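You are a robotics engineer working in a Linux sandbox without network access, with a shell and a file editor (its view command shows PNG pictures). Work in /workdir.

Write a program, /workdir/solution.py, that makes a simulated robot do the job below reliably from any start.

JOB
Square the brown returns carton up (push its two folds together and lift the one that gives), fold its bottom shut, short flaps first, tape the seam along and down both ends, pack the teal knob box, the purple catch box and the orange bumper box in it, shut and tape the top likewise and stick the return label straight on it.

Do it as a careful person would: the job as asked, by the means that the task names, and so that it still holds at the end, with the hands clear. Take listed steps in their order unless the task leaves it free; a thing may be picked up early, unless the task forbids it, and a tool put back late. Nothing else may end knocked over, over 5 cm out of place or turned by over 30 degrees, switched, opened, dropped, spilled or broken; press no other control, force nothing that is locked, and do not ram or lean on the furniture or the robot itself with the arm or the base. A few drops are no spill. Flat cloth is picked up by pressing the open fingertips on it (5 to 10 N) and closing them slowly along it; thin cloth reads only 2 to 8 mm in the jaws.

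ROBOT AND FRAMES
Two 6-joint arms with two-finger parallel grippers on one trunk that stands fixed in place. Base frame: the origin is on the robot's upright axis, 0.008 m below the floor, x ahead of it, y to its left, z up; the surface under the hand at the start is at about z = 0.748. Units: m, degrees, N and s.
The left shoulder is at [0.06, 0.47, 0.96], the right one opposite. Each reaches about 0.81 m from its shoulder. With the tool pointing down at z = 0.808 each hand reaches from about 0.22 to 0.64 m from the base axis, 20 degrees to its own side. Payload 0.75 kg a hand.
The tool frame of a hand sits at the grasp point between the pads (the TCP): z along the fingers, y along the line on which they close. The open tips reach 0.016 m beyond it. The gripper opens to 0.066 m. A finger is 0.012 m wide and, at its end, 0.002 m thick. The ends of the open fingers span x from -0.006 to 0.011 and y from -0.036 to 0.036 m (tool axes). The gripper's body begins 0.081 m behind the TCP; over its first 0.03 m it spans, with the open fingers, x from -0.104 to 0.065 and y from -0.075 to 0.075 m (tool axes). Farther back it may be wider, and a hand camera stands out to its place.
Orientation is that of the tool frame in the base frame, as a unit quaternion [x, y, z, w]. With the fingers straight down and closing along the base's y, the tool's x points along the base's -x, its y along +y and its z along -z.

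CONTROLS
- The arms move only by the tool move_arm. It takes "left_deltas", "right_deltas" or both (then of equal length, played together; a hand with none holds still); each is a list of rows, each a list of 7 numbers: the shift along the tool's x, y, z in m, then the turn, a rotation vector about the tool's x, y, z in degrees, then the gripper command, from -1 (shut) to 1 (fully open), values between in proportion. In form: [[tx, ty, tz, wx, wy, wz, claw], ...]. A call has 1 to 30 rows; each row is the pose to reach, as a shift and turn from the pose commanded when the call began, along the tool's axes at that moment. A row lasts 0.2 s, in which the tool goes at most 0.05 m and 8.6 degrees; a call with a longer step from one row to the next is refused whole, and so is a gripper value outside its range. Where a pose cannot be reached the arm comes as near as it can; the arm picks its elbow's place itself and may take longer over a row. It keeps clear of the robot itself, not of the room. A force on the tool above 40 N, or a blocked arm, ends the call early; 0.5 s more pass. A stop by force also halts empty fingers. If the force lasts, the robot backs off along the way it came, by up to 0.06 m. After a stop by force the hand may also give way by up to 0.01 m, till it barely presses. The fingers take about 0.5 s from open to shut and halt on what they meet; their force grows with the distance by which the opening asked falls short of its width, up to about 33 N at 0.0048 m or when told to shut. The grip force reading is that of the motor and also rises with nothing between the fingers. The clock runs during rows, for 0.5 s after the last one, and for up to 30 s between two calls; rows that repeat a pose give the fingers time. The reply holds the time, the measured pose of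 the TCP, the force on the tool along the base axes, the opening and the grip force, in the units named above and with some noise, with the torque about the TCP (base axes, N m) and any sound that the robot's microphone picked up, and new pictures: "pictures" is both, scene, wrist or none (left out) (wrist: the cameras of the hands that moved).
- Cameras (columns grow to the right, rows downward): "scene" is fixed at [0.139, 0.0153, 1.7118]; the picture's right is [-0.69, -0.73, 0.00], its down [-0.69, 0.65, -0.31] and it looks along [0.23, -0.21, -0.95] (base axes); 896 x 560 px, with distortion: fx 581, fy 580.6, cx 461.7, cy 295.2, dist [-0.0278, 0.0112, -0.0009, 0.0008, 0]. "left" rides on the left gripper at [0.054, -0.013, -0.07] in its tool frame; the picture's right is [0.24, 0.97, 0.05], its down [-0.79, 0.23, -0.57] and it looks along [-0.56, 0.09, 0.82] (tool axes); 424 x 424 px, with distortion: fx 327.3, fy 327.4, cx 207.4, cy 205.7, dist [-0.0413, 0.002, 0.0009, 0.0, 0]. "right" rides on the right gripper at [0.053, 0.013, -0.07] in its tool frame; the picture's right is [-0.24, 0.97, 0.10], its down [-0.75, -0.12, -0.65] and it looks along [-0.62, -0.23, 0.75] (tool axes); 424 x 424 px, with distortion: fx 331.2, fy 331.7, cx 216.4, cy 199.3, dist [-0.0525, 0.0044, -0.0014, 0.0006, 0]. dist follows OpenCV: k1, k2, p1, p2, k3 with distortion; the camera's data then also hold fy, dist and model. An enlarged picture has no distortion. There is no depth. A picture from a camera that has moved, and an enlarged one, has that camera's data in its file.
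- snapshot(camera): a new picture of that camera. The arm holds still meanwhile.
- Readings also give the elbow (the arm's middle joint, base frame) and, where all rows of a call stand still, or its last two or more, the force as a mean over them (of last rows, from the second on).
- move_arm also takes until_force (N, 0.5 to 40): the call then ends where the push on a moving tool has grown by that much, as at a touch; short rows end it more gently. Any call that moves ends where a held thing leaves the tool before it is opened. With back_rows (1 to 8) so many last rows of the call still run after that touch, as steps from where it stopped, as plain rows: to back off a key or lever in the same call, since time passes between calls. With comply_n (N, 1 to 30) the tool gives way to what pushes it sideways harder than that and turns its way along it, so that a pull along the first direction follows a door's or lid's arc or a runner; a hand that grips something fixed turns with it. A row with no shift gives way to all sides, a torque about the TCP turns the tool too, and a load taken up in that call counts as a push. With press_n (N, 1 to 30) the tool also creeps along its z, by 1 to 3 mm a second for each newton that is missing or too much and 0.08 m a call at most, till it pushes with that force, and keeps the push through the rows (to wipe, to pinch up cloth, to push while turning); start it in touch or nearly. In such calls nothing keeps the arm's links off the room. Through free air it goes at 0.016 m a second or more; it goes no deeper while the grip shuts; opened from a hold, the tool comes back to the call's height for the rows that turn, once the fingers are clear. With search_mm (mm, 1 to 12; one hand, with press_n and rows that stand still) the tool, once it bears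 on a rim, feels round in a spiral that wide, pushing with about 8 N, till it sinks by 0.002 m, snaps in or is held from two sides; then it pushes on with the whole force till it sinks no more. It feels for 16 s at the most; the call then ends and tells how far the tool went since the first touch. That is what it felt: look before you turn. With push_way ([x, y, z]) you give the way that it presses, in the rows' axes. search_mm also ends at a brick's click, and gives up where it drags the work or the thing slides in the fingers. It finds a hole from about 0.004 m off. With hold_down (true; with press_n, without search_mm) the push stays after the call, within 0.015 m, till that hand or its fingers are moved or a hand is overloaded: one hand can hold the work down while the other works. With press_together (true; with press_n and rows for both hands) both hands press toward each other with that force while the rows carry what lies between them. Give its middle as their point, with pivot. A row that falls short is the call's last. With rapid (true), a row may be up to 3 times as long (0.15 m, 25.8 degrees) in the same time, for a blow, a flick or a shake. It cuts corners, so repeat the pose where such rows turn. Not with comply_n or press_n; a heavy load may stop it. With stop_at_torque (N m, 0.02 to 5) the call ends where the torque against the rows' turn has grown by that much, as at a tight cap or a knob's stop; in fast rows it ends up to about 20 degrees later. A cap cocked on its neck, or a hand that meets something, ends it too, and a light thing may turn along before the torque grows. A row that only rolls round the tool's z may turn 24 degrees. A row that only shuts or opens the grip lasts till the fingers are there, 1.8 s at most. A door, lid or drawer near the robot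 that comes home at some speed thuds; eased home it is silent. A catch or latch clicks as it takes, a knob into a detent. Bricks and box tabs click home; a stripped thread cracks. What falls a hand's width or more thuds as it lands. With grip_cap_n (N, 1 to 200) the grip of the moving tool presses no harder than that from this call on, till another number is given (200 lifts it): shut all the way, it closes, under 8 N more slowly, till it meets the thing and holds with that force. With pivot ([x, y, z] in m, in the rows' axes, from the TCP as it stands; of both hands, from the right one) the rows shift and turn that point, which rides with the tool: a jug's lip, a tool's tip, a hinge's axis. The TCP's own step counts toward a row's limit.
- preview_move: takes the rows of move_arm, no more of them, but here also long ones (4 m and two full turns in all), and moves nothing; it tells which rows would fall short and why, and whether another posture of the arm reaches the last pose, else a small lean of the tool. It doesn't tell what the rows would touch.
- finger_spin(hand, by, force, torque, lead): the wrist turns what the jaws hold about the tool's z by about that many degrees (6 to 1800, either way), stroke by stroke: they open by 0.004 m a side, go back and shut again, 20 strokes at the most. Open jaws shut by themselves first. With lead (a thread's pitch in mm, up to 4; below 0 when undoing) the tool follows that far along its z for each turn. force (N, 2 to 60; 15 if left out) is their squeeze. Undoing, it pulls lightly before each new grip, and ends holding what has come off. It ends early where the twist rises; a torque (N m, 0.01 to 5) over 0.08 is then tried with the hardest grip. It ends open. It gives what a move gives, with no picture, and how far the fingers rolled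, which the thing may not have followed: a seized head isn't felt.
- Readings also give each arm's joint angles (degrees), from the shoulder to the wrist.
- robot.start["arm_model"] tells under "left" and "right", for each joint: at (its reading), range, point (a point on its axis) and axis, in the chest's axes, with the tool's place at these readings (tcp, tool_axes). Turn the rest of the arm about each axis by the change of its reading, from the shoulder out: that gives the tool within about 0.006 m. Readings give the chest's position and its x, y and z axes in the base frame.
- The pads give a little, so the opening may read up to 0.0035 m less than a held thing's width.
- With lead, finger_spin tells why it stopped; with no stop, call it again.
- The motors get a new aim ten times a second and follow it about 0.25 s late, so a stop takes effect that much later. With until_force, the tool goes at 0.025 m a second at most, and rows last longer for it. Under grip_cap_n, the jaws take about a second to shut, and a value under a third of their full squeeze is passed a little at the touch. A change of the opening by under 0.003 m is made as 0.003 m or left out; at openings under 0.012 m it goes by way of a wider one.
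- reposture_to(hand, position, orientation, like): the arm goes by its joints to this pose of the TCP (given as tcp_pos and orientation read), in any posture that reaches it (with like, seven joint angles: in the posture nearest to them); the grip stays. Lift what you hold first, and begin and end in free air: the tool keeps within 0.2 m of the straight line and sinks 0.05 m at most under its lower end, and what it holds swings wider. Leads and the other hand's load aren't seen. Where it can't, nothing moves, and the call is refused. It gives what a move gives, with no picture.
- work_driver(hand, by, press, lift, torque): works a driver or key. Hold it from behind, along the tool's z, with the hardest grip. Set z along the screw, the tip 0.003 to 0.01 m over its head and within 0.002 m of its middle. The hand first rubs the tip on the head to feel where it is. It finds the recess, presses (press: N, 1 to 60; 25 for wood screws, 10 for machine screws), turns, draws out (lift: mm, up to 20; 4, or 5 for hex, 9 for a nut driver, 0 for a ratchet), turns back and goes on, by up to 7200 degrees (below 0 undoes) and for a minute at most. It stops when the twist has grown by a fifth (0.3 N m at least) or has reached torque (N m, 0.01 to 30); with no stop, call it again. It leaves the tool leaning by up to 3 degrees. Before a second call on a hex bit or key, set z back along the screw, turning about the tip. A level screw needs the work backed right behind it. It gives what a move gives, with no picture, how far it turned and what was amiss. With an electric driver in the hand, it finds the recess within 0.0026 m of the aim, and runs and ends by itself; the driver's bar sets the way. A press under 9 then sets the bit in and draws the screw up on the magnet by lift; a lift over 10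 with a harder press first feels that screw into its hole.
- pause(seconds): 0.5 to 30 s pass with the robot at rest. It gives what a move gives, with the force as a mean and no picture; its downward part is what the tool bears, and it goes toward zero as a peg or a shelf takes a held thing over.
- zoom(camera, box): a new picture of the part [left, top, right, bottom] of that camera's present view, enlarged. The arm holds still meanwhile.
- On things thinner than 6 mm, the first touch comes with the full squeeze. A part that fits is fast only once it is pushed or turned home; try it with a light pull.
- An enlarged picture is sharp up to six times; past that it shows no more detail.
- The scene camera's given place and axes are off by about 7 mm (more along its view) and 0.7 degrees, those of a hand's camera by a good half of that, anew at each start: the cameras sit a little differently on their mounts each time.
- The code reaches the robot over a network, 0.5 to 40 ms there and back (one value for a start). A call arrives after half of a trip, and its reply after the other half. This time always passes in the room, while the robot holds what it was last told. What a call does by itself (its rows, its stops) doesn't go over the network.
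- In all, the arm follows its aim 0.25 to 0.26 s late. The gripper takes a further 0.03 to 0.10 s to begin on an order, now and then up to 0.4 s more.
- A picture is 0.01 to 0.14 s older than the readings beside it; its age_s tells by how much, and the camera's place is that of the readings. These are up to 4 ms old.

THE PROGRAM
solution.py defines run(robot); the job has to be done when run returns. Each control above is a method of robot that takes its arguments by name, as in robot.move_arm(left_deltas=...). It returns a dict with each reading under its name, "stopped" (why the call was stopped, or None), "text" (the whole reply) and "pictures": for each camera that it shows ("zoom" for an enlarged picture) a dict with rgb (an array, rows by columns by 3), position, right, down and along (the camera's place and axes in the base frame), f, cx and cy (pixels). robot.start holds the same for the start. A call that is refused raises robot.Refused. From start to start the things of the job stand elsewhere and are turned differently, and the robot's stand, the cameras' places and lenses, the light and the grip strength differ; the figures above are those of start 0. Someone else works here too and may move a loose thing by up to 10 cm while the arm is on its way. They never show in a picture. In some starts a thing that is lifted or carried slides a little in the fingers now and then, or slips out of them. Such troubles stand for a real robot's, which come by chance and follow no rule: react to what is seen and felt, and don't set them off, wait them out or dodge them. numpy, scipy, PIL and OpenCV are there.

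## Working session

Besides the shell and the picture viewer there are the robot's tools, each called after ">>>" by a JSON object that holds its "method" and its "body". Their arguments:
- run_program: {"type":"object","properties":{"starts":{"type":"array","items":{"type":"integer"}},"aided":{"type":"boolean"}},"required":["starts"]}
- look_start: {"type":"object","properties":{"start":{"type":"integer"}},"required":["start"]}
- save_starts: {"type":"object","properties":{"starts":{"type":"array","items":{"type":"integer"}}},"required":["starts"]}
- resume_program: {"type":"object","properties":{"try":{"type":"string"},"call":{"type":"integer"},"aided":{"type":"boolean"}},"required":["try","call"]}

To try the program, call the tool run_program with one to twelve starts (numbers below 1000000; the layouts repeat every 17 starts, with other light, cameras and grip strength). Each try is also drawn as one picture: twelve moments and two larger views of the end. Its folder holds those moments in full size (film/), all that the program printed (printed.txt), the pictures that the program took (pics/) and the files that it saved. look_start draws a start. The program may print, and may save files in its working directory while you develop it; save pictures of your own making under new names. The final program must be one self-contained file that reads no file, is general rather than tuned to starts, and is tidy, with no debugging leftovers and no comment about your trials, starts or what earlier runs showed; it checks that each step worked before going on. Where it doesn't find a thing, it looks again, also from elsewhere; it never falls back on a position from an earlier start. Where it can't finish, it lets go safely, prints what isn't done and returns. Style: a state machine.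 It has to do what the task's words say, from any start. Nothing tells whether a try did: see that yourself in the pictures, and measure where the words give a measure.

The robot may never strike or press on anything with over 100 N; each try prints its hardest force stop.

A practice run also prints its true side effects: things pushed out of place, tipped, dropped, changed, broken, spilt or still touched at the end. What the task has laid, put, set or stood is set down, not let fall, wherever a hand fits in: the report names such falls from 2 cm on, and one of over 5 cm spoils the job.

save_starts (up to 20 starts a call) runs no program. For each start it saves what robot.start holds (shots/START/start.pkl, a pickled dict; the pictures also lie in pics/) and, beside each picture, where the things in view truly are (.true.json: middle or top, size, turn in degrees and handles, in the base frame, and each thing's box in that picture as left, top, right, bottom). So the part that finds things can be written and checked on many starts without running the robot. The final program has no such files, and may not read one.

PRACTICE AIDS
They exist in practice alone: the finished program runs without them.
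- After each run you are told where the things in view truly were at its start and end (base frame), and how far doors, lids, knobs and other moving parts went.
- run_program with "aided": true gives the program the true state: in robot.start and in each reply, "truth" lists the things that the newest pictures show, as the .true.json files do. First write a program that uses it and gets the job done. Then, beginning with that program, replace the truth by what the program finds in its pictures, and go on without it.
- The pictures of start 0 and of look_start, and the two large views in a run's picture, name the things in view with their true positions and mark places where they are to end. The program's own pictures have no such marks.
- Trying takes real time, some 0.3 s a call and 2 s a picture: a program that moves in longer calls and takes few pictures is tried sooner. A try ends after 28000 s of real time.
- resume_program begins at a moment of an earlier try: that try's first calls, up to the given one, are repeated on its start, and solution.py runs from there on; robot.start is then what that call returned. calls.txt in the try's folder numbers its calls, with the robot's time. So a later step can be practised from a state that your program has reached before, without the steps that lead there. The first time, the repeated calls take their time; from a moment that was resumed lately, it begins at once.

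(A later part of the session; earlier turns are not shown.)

View /workdir/v/g0.jpg

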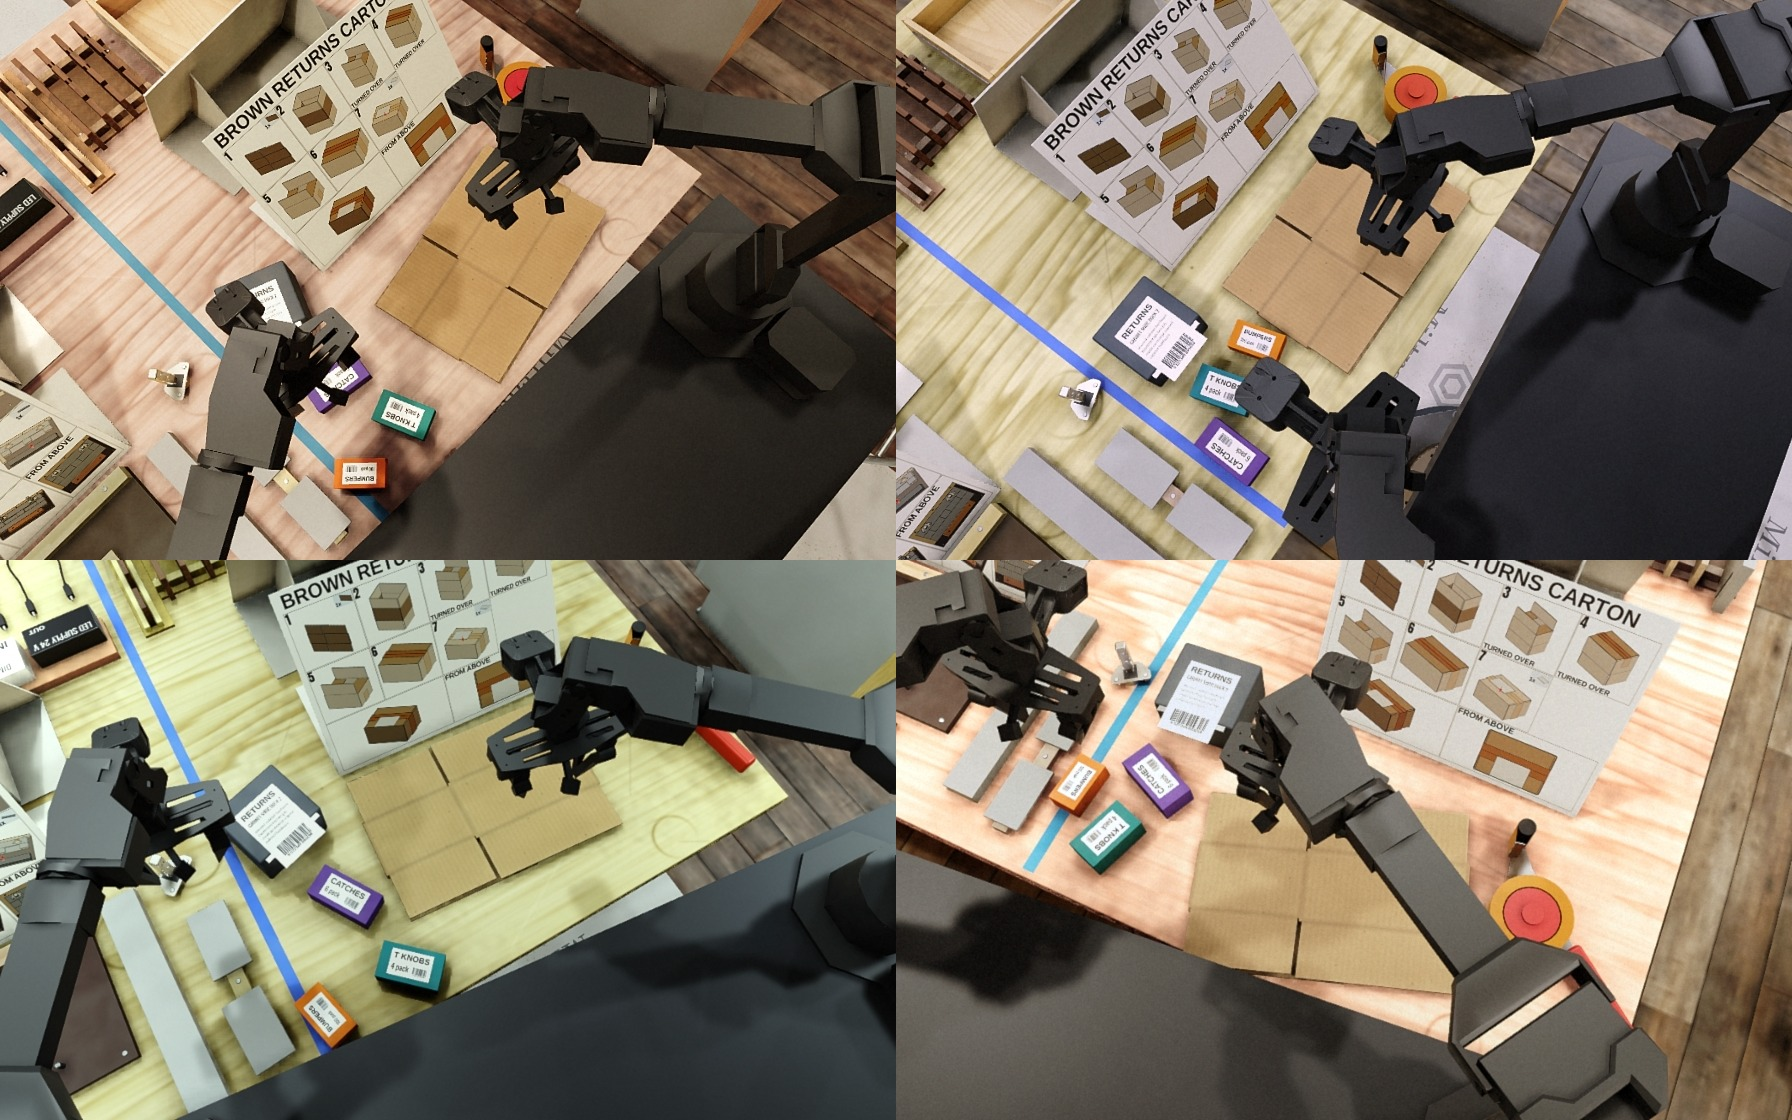

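View /workdir/v/g4.jpg

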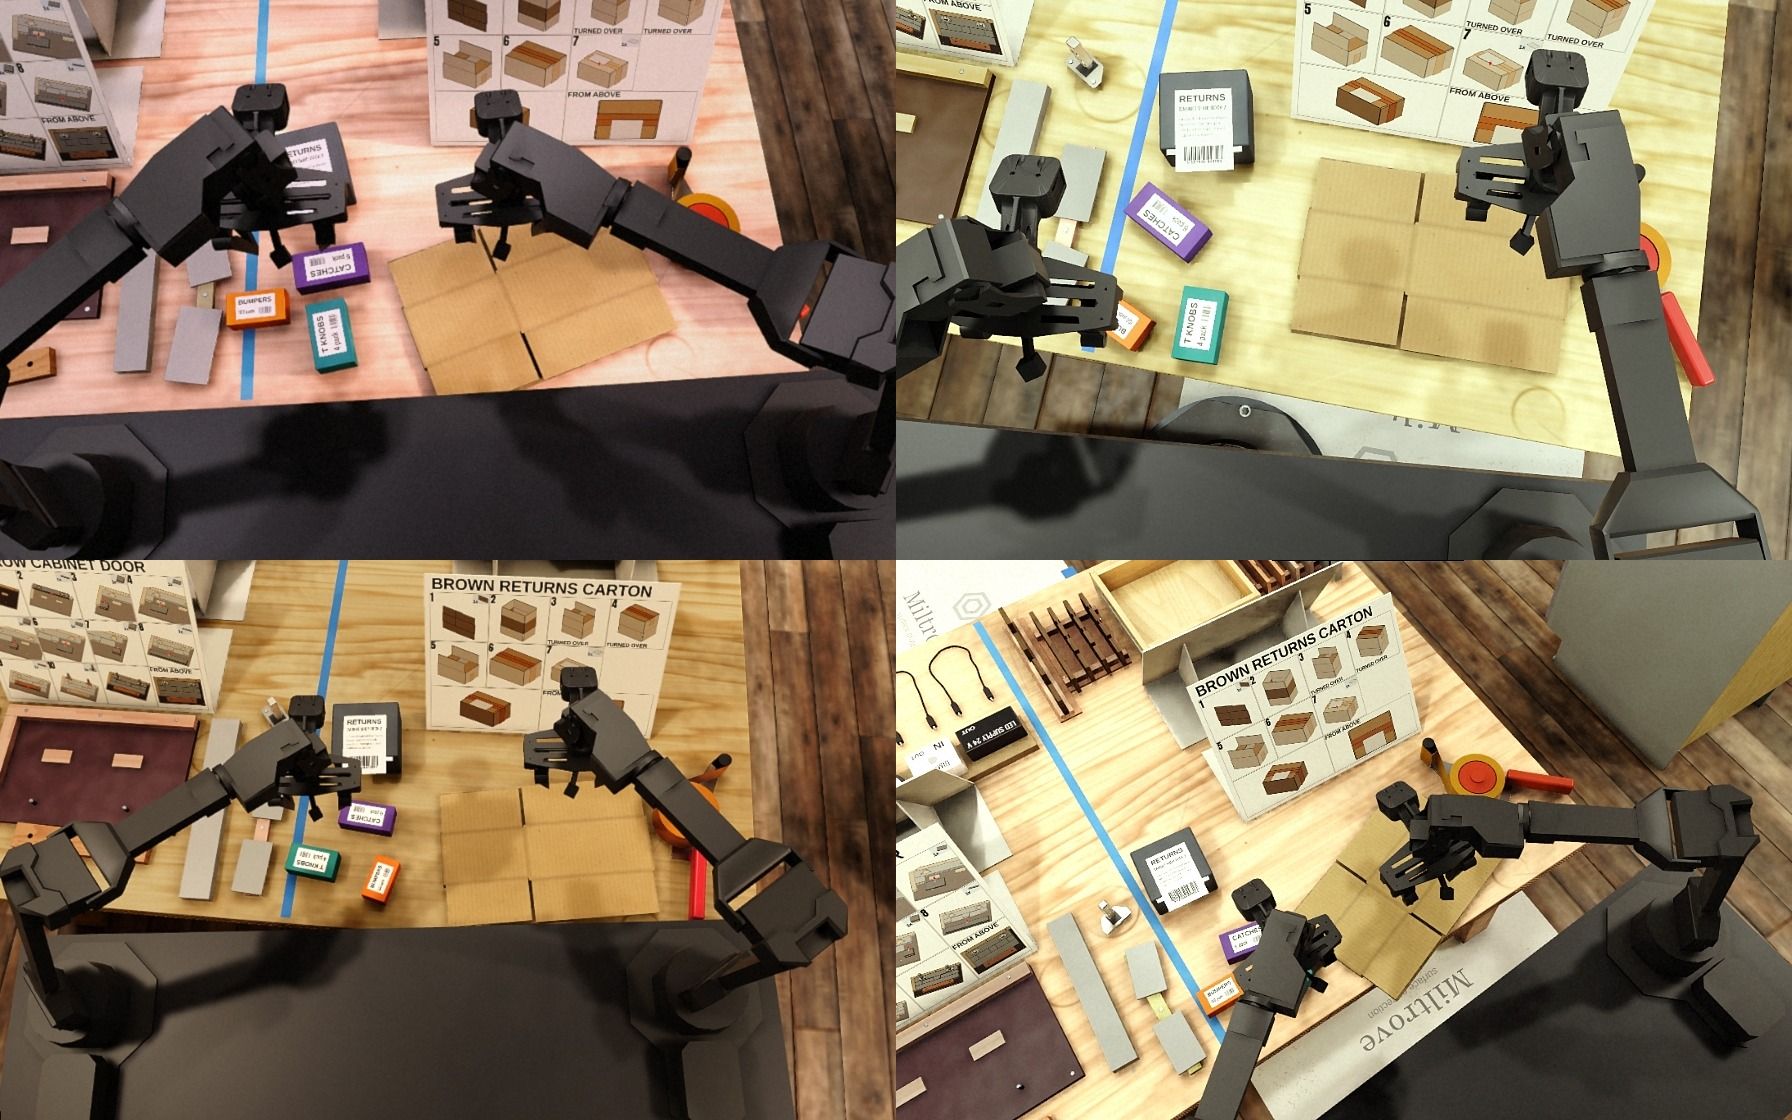

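```bash
cd /workdir; python3 -c "
import pickle,numpy as np
for s in range(17):
    d=pickle.load(open(f'shots/{s}/start.pkl','rb'))
    p=d['pictures']['scene']
    print(s,p['position'],p['along'],p['f'],p['rgb'].shape,d['left_tcp_pos'],d['right_tcp_pos'],d['chest position'],d['arm_model']['left']['point'][1])
"; python3 -c "import mujoco" ; python3 -c "import scipy,cv2,numpy;print(scipy.__version__,cv2.__version__,numpy.__version__)"; python3 -c "import matplotlib"; which gcc g++ cc
```

```text
0 [0.139  0.0153 1.7118] [ 0.2253 -0.2135 -0.9506] 581.0 (560, 896, 3) [0.3445, 0.0722, 1.0] [0.3269, -0.2602, 1.062] [-0.0001, 0.0, 0.9602] [0.06, 0.47, 0.0]
1 [0.2787 0.09   1.6936] [ 0.167  -0.2808 -0.9451] 622.0 (560, 896, 3) [0.2768, 0.0824, 1.0557] [0.3652, -0.2003, 0.9917] [-0.0001, -0.0002, 0.9599] [0.06, 0.47, 0.0]
2 [0.0846 0.1748 1.6885] [ 0.3457 -0.149  -0.9264] 640.4 (560, 896, 3) [0.4088, 0.3264, 1.0051] [0.3408, -0.0888, 1.0115] [0.0002, 0.0001, 0.9601] [0.06, 0.47, 0.0]
3 [ 0.0315 -0.2666  1.7253] [ 0.3436  0.1199 -0.9314] 767.5 (560, 896, 3) [0.3242, 0.1402, 1.0391] [0.3164, -0.1554, 1.0267] [0.0, -0.0001, 0.9598] [0.06, 0.47, 0.0]
4 [1.7700e-02 4.0000e-04 1.7647e+00] [ 0.3072 -0.0183 -0.9515] 705.9 (560, 896, 3) [0.3117, 0.1661, 1.0609] [0.3428, -0.0772, 0.9889] [-0.0, 0.0, 0.9601] [0.06, 0.47, 0.0]
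5 [ 0.2381 -0.2153  1.744 ] [ 0.1758  0.0142 -0.9843] 734.9 (560, 896, 3) [0.2868, 0.0276, 1.062] [0.4467, -0.3857, 1.0282] [-0.0001, 0.0001, 0.96] [0.06, 0.47, 0.0]
6 [-0.0873 -0.1223  2.0284] [ 0.3285 -0.008  -0.9445] 761.1 (560, 896, 3) [0.3387, 0.0969, 0.9706] [0.3479, -0.2815, 1.0174] [-0.0, 0.0001, 0.96] [0.06, 0.47, 0.0]
7 [0.0619 0.2101 2.0327] [ 0.3527 -0.2506 -0.9016] 738.7 (560, 896, 3) [0.3389, 0.0955, 0.9912] [0.3262, -0.1342, 1.0313] [0.0, -0.0001, 0.96] [0.06, 0.47, 0.0]
8 [-0.0322 -0.0344  2.0479] [ 0.3434 -0.0047 -0.9392] 761.1 (560, 896, 3) [0.3577, 0.2164, 1.0466] [0.3389, -0.0964, 1.022] [-0.0, -0.0001, 0.9601] [0.06, 0.47, 0.0]
9 [0.0575 0.2612 2.0115] [ 0.2288 -0.3018 -0.9255] 753.6 (560, 896, 3) [0.3403, 0.0903, 0.9798] [0.3069, -0.1749, 1.0729] [0.0001, -0.0, 0.9599] [0.06, 0.47, 0.0]
10 [-0.0477 -0.942   1.6559] [ 0.4733  0.6108 -0.6347] 731.4 (560, 896, 3) [0.4143, 0.7663, 0.9731] [0.3128, -0.1642, 1.0533] [0.0, -0.0001, 0.96] [0.06, 0.47, 0.0]
11 [ 0.0112 -0.2027  2.0532] [ 0.2891  0.0553 -0.9557] 746.1 (560, 896, 3) [0.3239, 0.1397, 1.0399] [0.3668, -0.1979, 1.0066] [0.0001, 0.0, 0.9602] [0.06, 0.47, 0.0]
12 [ 0.1654 -0.2204  1.7198] [ 0.2285  0.0611 -0.9716] 609.2 (560, 896, 3) [0.2755, 0.085, 1.0564] [0.3642, -0.3023, 1.0706] [0.0001, 0.0001, 0.96] [0.06, 0.47, 0.0]
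13 [0.2257 0.0302 1.7262] [ 0.2761 -0.1827 -0.9436] 638.5 (560, 896, 3) [0.277, 0.082, 1.055] [0.3816, -0.2456, 1.0275] [-0.0, 0.0002, 0.96] [0.06, 0.47, 0.0]
14 [0.1651 0.1102 1.692 ] [ 0.2639 -0.2404 -0.9341] 614.9 (560, 896, 3) [0.3138, 0.1631, 1.0741] [0.3323, -0.1169, 1.0014] [-0.0001, -0.0001, 0.9599] [0.06, 0.47, 0.0]
15 [ 0.1686 -0.2324  1.7211] [ 0.1787  0.0117 -0.9838] 654.0 (560, 896, 3) [0.3524, 0.0072, 1.0084] [0.3522, -0.2755, 0.9849] [-0.0, -0.0001, 0.96] [0.06, 0.47, 0.0]
16 [0.1968 0.1902 1.6892] [ 0.2152 -0.3549 -0.9098] 633.8 (560, 896, 3) [0.34, 0.0936, 0.988] [0.321, -0.1465, 1.0154] [-0.0001, -0.0, 0.96] [0.06, 0.47, 0.0]
1.16.1 4.12.0 2.3.5Traceback (most recent call last):
  File "<string>", line 1, in <module>
    import matplotlib
ModuleNotFoundError: No module named 'matplotlib'
which: no gcc in (/usr/local/sbin:/usr/local/bin:/usr/sbin:/usr/bin:/sbin:/bin)
which: no g++ in (/usr/local/sbin:/usr/local/bin:/usr/sbin:/usr/bin:/sbin:/bin)
which: no cc in (/usr/local/sbin:/usr/local/bin:/usr/sbin:/usr/bin:/sbin:/bin)
```

```bash
cd /workdir; python3 -c "
from PIL import Image
W=Image.new('RGB',(640*3,400*3))
for i,s in enumerate(range(8,17)):
    W.paste(Image.open(f'shots/{s}/pics/000_scene.png').resize((640,400),Image.LANCZOS),((i%3)*640,(i//3)*400))
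W.save('v/g8.jpg',quality=90)
"; python3 -c "import mujoco; print(mujoco.__version__)"
```

```text
3.10.0
```

View /workdir/v/g8.jpg

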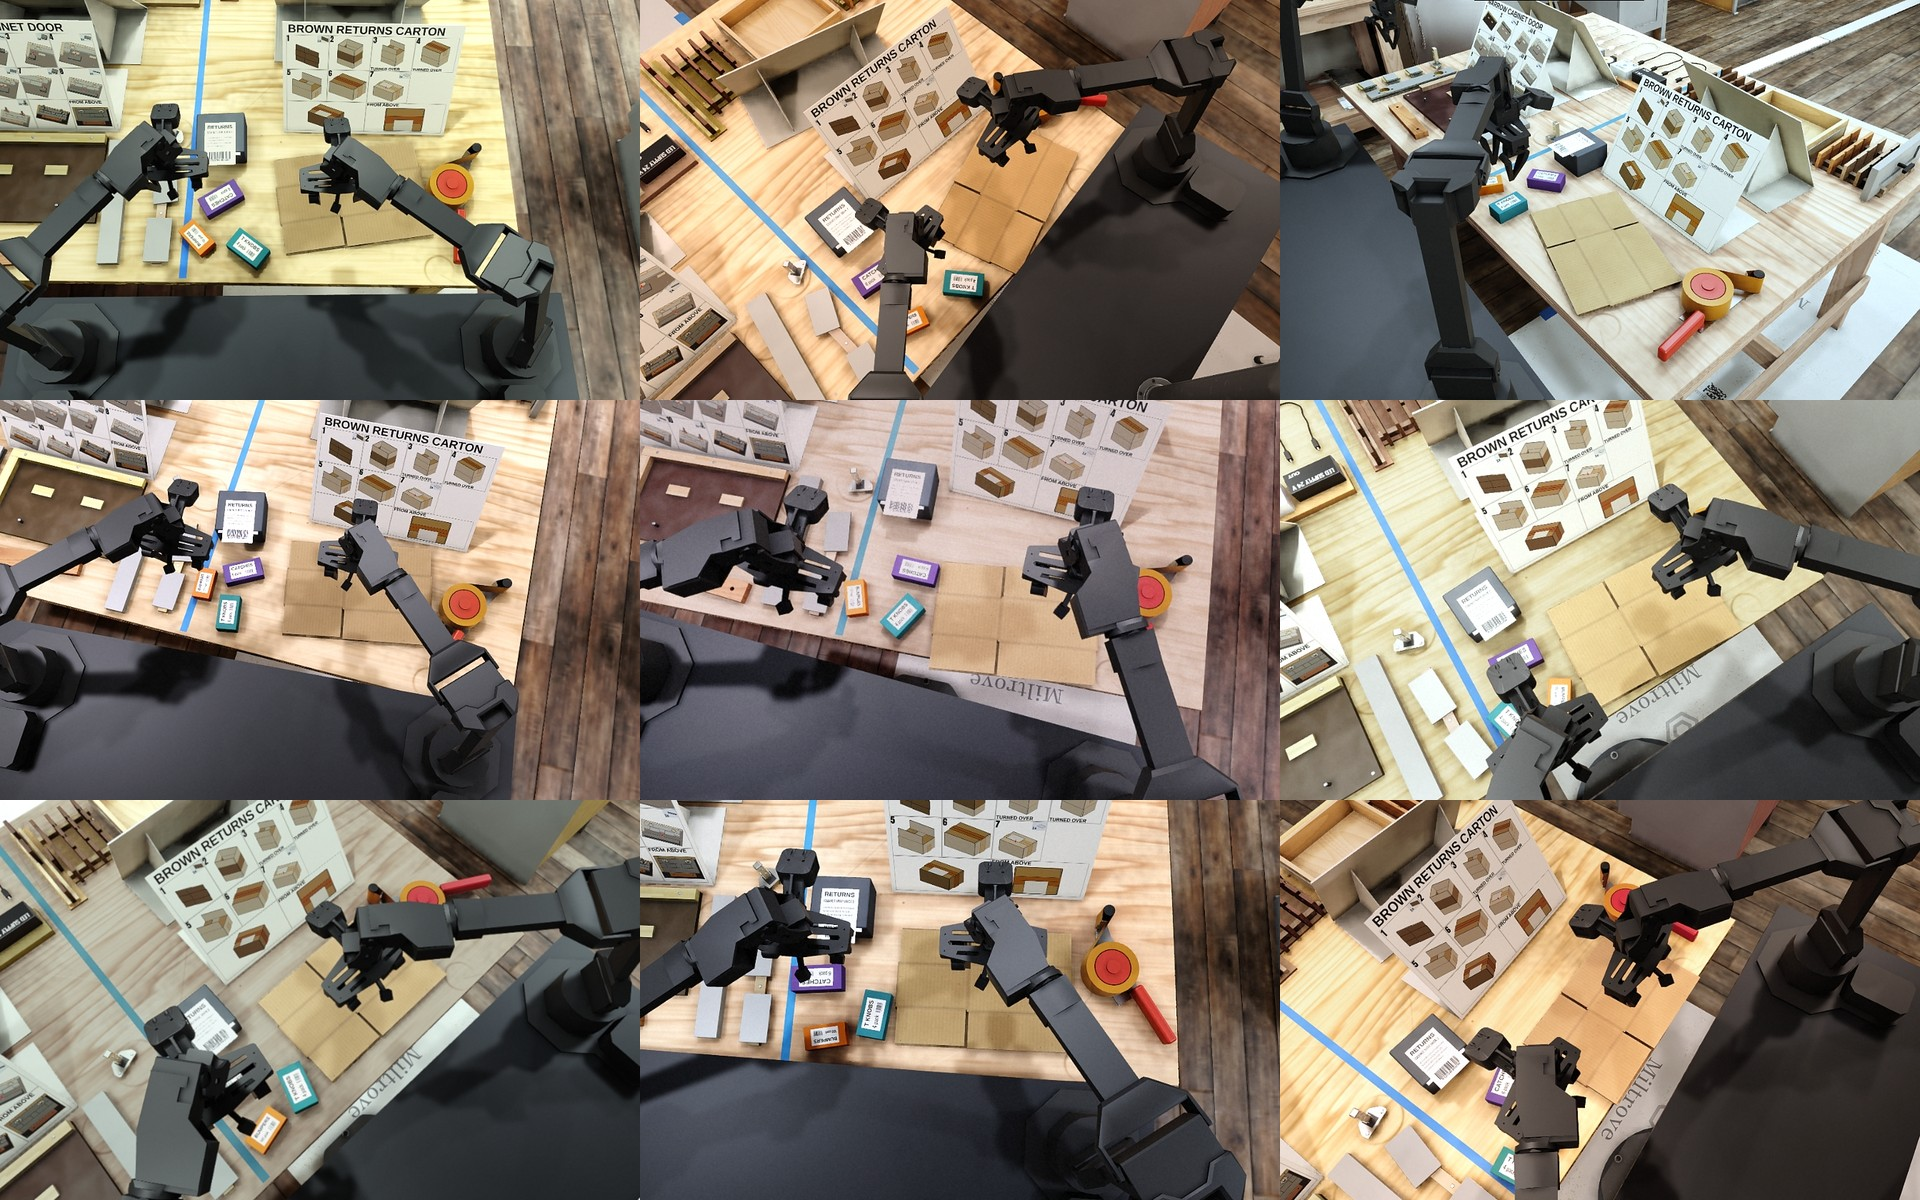

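```bash
cd /workdir; cat > solution.py <<'EOF'
import numpy as np, json
from scipy.spatial.transform import Rotation as Rot
def run(robot):
    r=robot.reposture_to(hand='left',position=[0.35,0.5,1.1],orientation=[0,1,0,0])
    print(r['text'])
    r=robot.reposture_to(hand='right',position=[0.15,-0.8,1.1],orientation=list((Rot.from_euler('z',-70,degrees=True)*Rot.from_quat([0,1,0,0])).as_quat()))
    print(r['text'])
    r=robot.snapshot(camera='scene')
    print(r.keys()); print(r['text'])
    for t in r['truth']: print(t)
    for box in ([385,20,635,200],[385,40,510,115],[510,40,635,115],[385,100,510,195],[510,100,635,195],[570,190,720,370],[260,145,365,250],[380,180,620,360]):
        r=robot.zoom(camera='scene',box=box)
        print({k:(v if k!='rgb' else v.shape) for k,v in r['pictures']['zoom'].items()})
    r=robot.preview_move(right_deltas=[[0,0.3,0,0,0,0,1],[0,1.3,0,0,0,0,1]])
    print(r)
EOF
```

```text
(no output)
```

>>> {"method": "run_program", "body": {"starts": [8], "aided": true}}

```text
start 8: the program ran to its end; ended at 5 s after 12 calls; force stops 0; side effects: none; picture: runs/002_start8/film.png
truly, at the start (base frame, m): brown returns carton middle [0.425, -0.079, 0.751], turned -82.0 degrees; teal knob box middle [0.298, 0.101, 0.768], turned -127.0 degrees; brown returns carton inside top [0.381, -0.084, 0.828], turned -82.0 degrees; purple catch box middle [0.426, 0.172, 0.767], turned 122.0 degrees; orange bumper box middle [0.327, 0.226, 0.765], turned 44.0 degrees; return label middle [0.551, 0.173, 0.824], turned -88.0 degrees; brown returns carton left bottom flap middle [0.336, -0.055, 0.757], turned to 0.0 degrees (shut 90.0, open 0.0); brown returns carton front bottom flap middle [0.337, -0.09, 0.751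], turned to 0.0 degrees (shut 90.0, open 0.0); brown returns carton left wall middle [0.421, -0.044, 0.757], turned to 2.0 degrees (shut 90.0, open 0.0); brown returns carton back bottom flap middle [0.357, -0.239, 0.76], turned to 0.0 degrees (shut 90.0, open 0.0); door panel middle [0.325, 0.322, 0.764], turned -1.0 degrees; brown returns carton back wall middle [0.445, -0.227, 0.76], turned to 178.0 degrees (shut 90.0, open 0.0); brown returns carton left top flap middle [0.505, -0.033, 0.757], turned to 0.0 degrees (shut 90.0, open 0.0); door panel middle [0.472, 0.317, 0.764], turned 8.0 degrees; brown returns carton front top flap middle [0.513, -0.067, 0.751], turned to 0.0 degrees (shut 90.0, open 0.0); label feeder middle [0.577, 0.174, 0.787], turned -88.0 degrees
truly, at the end (base frame, m): brown returns carton middle [0.425, -0.079, 0.751], turned -82.0 degrees; teal knob box middle [0.298, 0.101, 0.768], turned -127.0 degrees; brown returns carton inside top [0.381, -0.084, 0.828], turned -82.0 degrees; purple catch box middle [0.426, 0.172, 0.767], turned 122.0 degrees; orange bumper box middle [0.327, 0.226, 0.765], turned 44.0 degrees; return label middle [0.551, 0.173, 0.824], turned -88.0 degrees; plain stile middle [0.429, 0.44, 0.759], turned -179.0 degrees; door panel middle [0.325, 0.322, 0.764], turned -1.0 degrees; door panel middle [0.472, 0.317, 0.764], turned 8.0 degrees; locking bar middle [0.287, 0.696, 0.758], turned -86.0 degrees
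truly, parts that move: brown returns carton left bottom flap turns from 90 (shut) to 0 (open) degrees: 0 at the start, 0 to 0 on the way, 0 at the end; brown returns carton front bottom flap turns from 90 (shut) to 0 (open) degrees: 0 at the start, 0 to 0 on the way, 0 at the end; brown returns carton left wall turns from 90 (shut) to 0 (open) degrees: 2 at the start, 2 to 2 on the way, 2 at the end; brown returns carton back bottom flap turns from 90 (shut) to 0 (open) degrees: 0 at the start, 0 to 0 on the way, 0 at the end; brown returns carton back wall turns from 90 (shut) to 0 (open) degrees: 178 at the start, 178 to 178 on the way, 178 at the end; brown returns carton left top flap turns from 90 (shut) to 0 (open) degrees: 0 at the start, 0 to 0 on the way, 0 at the end; brown returns carton front top flap turns from 90 (shut) to 0 (open) degrees: 0 at the start, 0 to 0 on the way, 0 at the end; brown returns carton back top flap turns from 90 (shut) to 0 (open) degrees: 0 at the start, 0 to 0 on the way, 0 at the end
rray([-0.9391,  0.0128, -0.3434]), 'along': array([ 0.3434, -0.0047, -0.9392]), 'f': 2386.5, 'cx': -226.2, 'cy': 233.0, 'age_s': 0.022, 'rgb': (563, 896, 3)}
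{'position': array([-0.0322, -0.0344,  2.0479]), 'right': array([-0.0136, -0.9999,  0.    ]), 'down': array([-0.9391,  0.0128, -0.3434]), 'along': array([ 0.3434, -0.0047, -0.9392]), 'f': 4085.4, 'cx': 1079.1, 'cy': 640.4, 'age_s': 0.052, 'rgb': (563, 896, 3)}
{'position': array([-0.0322, -0.0344,  2.0479]), 'right': array([-0.0136, -0.9999,  0.    ]), 'down': array([-0.9391,  0.0128, -0.3434]), 'along': array([ 0.3434, -0.0047, -0.9392]), 'f': 2386.5, 'cx': 228.4, 'cy': 264.2, 'age_s': 0.048, 'rgb': (563, 896, 3)}
{'stopped': None, 'text': 'right hand would fall short: row 2 (row 2: joint 5 at its end (1 is at the shoulder); short by 0.901 m and 0.0 degrees; no clear posture reaches the last pose from here)', 'right hand would fall short': 'row 2 (row 2: joint 5 at its end (1 is at the shoulder); short by 0.901 m and 0.0 degrees; no clear posture reaches the last pose from here)', 'truth': [{'name': 'brown returns carton', 'centre': [0.425, -0.079, 0.751], 'size': [0.22, 0.101, 0.004], 'yaw': -82.0, 'tilt': 0, 'foot_top_z': [0.749, 0.753]}, {'name': 'teal knob box', 'centre': [0.298, 0.101, 0.768], 'size': [0.093, 0.054, 0.037], 'yaw': -127.0, 'tilt': 0, 'foot_top_z': [0.749, 0.786]}, {'name': 'brown returns carton inside', 'top': [0.381, -0.084, 0.828], 'size': [0.208, 0.138], 'yaw': -82.0}, {'name': 'purple catch box', 'centre': [0.426, 0.172, 0.767], 'size': [0.103, 0.052, 0.035], 'yaw': 122.0, 'tilt': 0, 'foot_top_z': [0.749, 0.784]}, {'name': 'orange bumper box', 'centre': [0.327, 0.226, 0.765], 'size': [0.082, 0.046, 0.031], 'yaw': 44.0, 'tilt': 0, 'foot_top_z': [0.749, 0.78]}, {'name': 'return label', 'centre': [0.551, 0.173, 0.824], 'size': [0.076, 0.114, 0.0], 'yaw': -88.0, 'tilt': 0, 'foot_top_z': [0.824, 0.825]}, {'name': 'plain stile', 'centre': [0.429, 0.44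, 0.759], 'size': [0.324, 0.05, 0.019], 'yaw': -179.0, 'tilt': 0, 'foot_top_z': [0.749, 0.768]}, {'name': 'door panel', 'centre': [0.325, 0.322, 0.764], 'size': [0.109, 0.062, 0.006], 'yaw': -1.0, 'tilt': 0, 'foot_top_z': [0.761, 0.767]}, {'name': 'door panel', 'centre': [0.472, 0.317, 0.764], 'size': [0.109, 0.062, 0.006], 'yaw': 8.0, 'tilt': 0, 'foot_top_z': [0.761, 0.767]}, {'name': 'locking bar', 'centre': [0.287, 0.696, 0.758], 'size': [0.236, 0.043, 0.019], 'yaw': -86.0, 'tilt': 0, 'foot_top_z': [0.749, 0.768]}], 'pictures': {}}
```

```bash
cd /workdir; ls -R runs/002_start8 | head -60; cat runs/002_start8/calls.txt; head -c 2500 runs/002_start8/printed.txt; grep -n "^{'name" runs/002_start8/printed.txt | cut -c1-150
```

```text
runs/002_start8:
calls.txt
film
film.png
pics
printed.txt
solution.py

runs/002_start8/film:
00_0s.png
01_0s.png
02_0s.png
03_5s.png
04_5s.png
05_5s.png
06_5s.png
07_5s.png
08_5s.png
09_5s.png
10_5s.png
11_5s.png

runs/002_start8/pics:
000_left.json
000_left.png
000_right.json
000_right.png
000_scene.json
000_scene.png
003_scene.json
003_scene.png
004_zoom.json
004_zoom.png
005_zoom.json
005_zoom.png
006_zoom.json
006_zoom.png
007_zoom.json
007_zoom.png
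008_zoom.json
008_zoom.png
009_zoom.json
009_zoom.png
010_zoom.json
010_zoom.png
011_zoom.json
011_zoom.png
1 1.6 s reposture_to
2 4.8 s reposture_to
3 4.9 s snapshot
4 4.9 s zoom
5 4.9 s zoom
6 5.0 s zoom
7 5.0 s zoom
8 5.0 s zoom
9 5.1 s zoom
10 5.1 s zoom
11 5.1 s zoom
12 5.2 s preview_move
time_s: 1.6
left_tcp_pos: [0.3533, 0.4994, 1.0944]
left_orientation: [-0.001, 1.0, 0.001, -0.006]
left_force: [8.2, 0.5, 3.0]
left_moment: [0.01, -0.3, 0.01]
left_gripper_width: 0.0659
left_grasp_force: 0.0
left_joint angles: [-5.6, -11.5, 0.0, 96.1, -0.1, 96.1, -5.6]
left_elbow: [0.0579, 0.47, 1.266]
right_tcp_pos: [0.3388, -0.0964, 1.022]
right_orientation: [-0.002, 1.0, -0.007, -0.004]
right_force: [-2.9, -4.6, -3.6]
right_moment: [0.15, -0.23, -0.01]
right_gripper_width: 0.0659
right_grasp_force: 0.0
right_joint angles: [53.3, 22.5, 0.0, 66.1, 0.0, 92.4, 53.1]
right_elbow: [0.162, -0.334, 1.214]
chest position: [-0.0, -0.0001, 0.9601]
chest axes: [[1.0, 0.0001, 0.0], [-0.0001, 1.0, 0.0], [0.0, 0.0, 1.0]]
time_s: 4.8
left_tcp_pos: [0.3533, 0.4994, 1.0943]
left_orientation: [-0.001, 1.0, 0.001, -0.006]
left_force: [7.6, 1.2, 2.7]
left_moment: [0.03, -0.29, 0.0]
left_gripper_width: 0.0659
left_grasp_force: 0.0
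left_joint angles: [-5.6, -11.5, 0.0, 96.1, -0.1, 96.1, -5.6]
left_elbow: [0.0579, 0.47, 1.266]
right_tcp_pos: [0.1507, -0.8023, 1.0919]
right_orientation: [0.573, 0.819, 0.009, -0.012]
right_force: [2.5, -9.5, 5.0]
right_moment: [0.24, 0.2, -0.02]
right_gripper_width: 0.0659
right_grasp_force: 0.1
right_joint angles: [-74.6, -1.5, 0.0, 85.7, -0.2, 97.5, -4.7]
right_elbow: [0.0741, -0.5201, 1.2611]
chest position: [-0.0, -0.0001, 0.9601]
chest axes: [[1.0, -0.0001, 0.0], [0.0001, 1.0, 0.0], [0.0, 0.0, 1.0]]
dict_keys(['stopped', 'text', 'taken', 'truth', 'pictures'])
taken
{'name': 'brown returns carton', 'centre': [0.425, -0.079, 0.751], 'size': [0.22, 0.101, 0.004], 'yaw': -82.0, 'tilt': 0, 'foot_top_z': [0.749, 0.753]}
{'name': 'teal knob box', 'centre': [0.298, 0.101, 0.768], 'size': [0.093, 0.054, 0.037], 'yaw': -127.0, 'tilt': 0, 'foot_top_z': [0.749, 0.786]}
{'name': 'brown returns carton inside', 'top': [0.381, -0.084, 0.828], 'size': [0.208, 0.138], 'yaw': -82.0}
{'name': 'purple catch box', 'centre': [0.426, 0.172, 0.767], 'size': [0.103, 0.052, 0.035], 'yaw': 122.0, 'tilt': 0, 'foot_top_z': [0.749, 0.784]}
{'name': 'orange bumper box', 'centre': [0.327, 0.226, 0.765], 'size': [0.082, 0.046, 0.031], 'yaw': 44.0, 'tilt': 0, 'foot_top_z': [0.749, 0.78]}
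{'name': 'return label', 'centre': [0.551, 0.173, 0.824], 'size': [0.076, 0.114, 0.0], 'yaw': -88.0, 'tilt': 0, 'foot_top_z': [0.824, 0.825]}
{'name': 'plain stile', 'centre': [0.429, 0.44, 0.759], 'size': [0.324, 0.05, 0.019], 'yaw': -179.0, 'tilt': 0, 'foot_top_z': [0.749, 0.768]}
{'name': 41:{'name': 'brown returns carton', 'centre': [0.425, -0.079, 0.751], 'size': [0.22, 0.101, 0.004], 'yaw': -82.0, 'tilt': 0, 'foot_top_z': [0.749, 0.7
42:{'name': 'teal knob box', 'centre': [0.298, 0.101, 0.768], 'size': [0.093, 0.054, 0.037], 'yaw': -127.0, 'tilt': 0, 'foot_top_z': [0.749, 0.786]}
43:{'name': 'brown returns carton inside', 'top': [0.381, -0.084, 0.828], 'size': [0.208, 0.138], 'yaw': -82.0}
44:{'name': 'purple catch box', 'centre': [0.426, 0.172, 0.767], 'size': [0.103, 0.052, 0.035], 'yaw': 122.0, 'tilt': 0, 'foot_top_z': [0.749, 0.784]}
45:{'name': 'orange bumper box', 'centre': [0.327, 0.226, 0.765], 'size': [0.082, 0.046, 0.031], 'yaw': 44.0, 'tilt': 0, 'foot_top_z': [0.749, 0.78]}
46:{'name': 'return label', 'centre': [0.551, 0.173, 0.824], 'size': [0.076, 0.114, 0.0], 'yaw': -88.0, 'tilt': 0, 'foot_top_z': [0.824, 0.825]}
47:{'name': 'plain stile', 'centre': [0.429, 0.44, 0.759], 'size': [0.324, 0.05, 0.019], 'yaw': -179.0, 'tilt': 0, 'foot_top_z': [0.749, 0.768]}
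48:{'name': 'door panel', 'centre': [0.325, 0.322, 0.764], 'size': [0.109, 0.062, 0.006], 'yaw': -1.0, 'tilt': 0, 'foot_top_z': [0.761, 0.767]}
49:{'name': 'door panel', 'centre': [0.472, 0.317, 0.764], 'size': [0.109, 0.062, 0.006], 'yaw': 8.0, 'tilt': 0, 'foot_top_z': [0.761, 0.767]}
50:{'name': 'locking bar', 'centre': [0.287, 0.696, 0.758], 'size': [0.236, 0.043, 0.019], 'yaw': -86.0, 'tilt': 0, 'foot_top_z': [0.749, 0.768]}
```

```bash
cd /workdir; cat > mont.py <<'EOF'
#!/usr/bin/env python3
"""mont.py out cols width files... : montage"""
import sys
from PIL import Image, ImageDraw
out,cols,w=sys.argv[1],int(sys.argv[2]),int(sys.argv[3])
ims=[]
for f in sys.argv[4:]:
    im=Image.open(f).convert('RGB'); im=im.resize((w,int(im.height*w/im.width)),Image.LANCZOS)
    d=ImageDraw.Draw(im); n=f.split('/')[-1][:-4]; d.rectangle([0,0,7*len(n),12],fill='black'); d.text((1,0),n,fill='yellow'); ims.append(im)
rows=[ims[i:i+cols] for i in range(0,len(ims),cols)]
W=Image.new('RGB',(w*cols,sum(max(i.height for i in r) for r in rows)))
y=0
for r in rows:
    for k,i in enumerate(r): W.paste(i,(k*w,y))
    y+=max(i.height for i in r)
W.save(out,quality=90)
EOF
chmod +x mont.py; P=runs/002_start8/pics; ./mont.py v/a.jpg 2 800 $P/003_scene.png $P/004_zoom.png $P/009_zoom.png $P/010_zoom.png $P/011_zoom.png $P/008_zoom.png
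```

```text
(no output)
```

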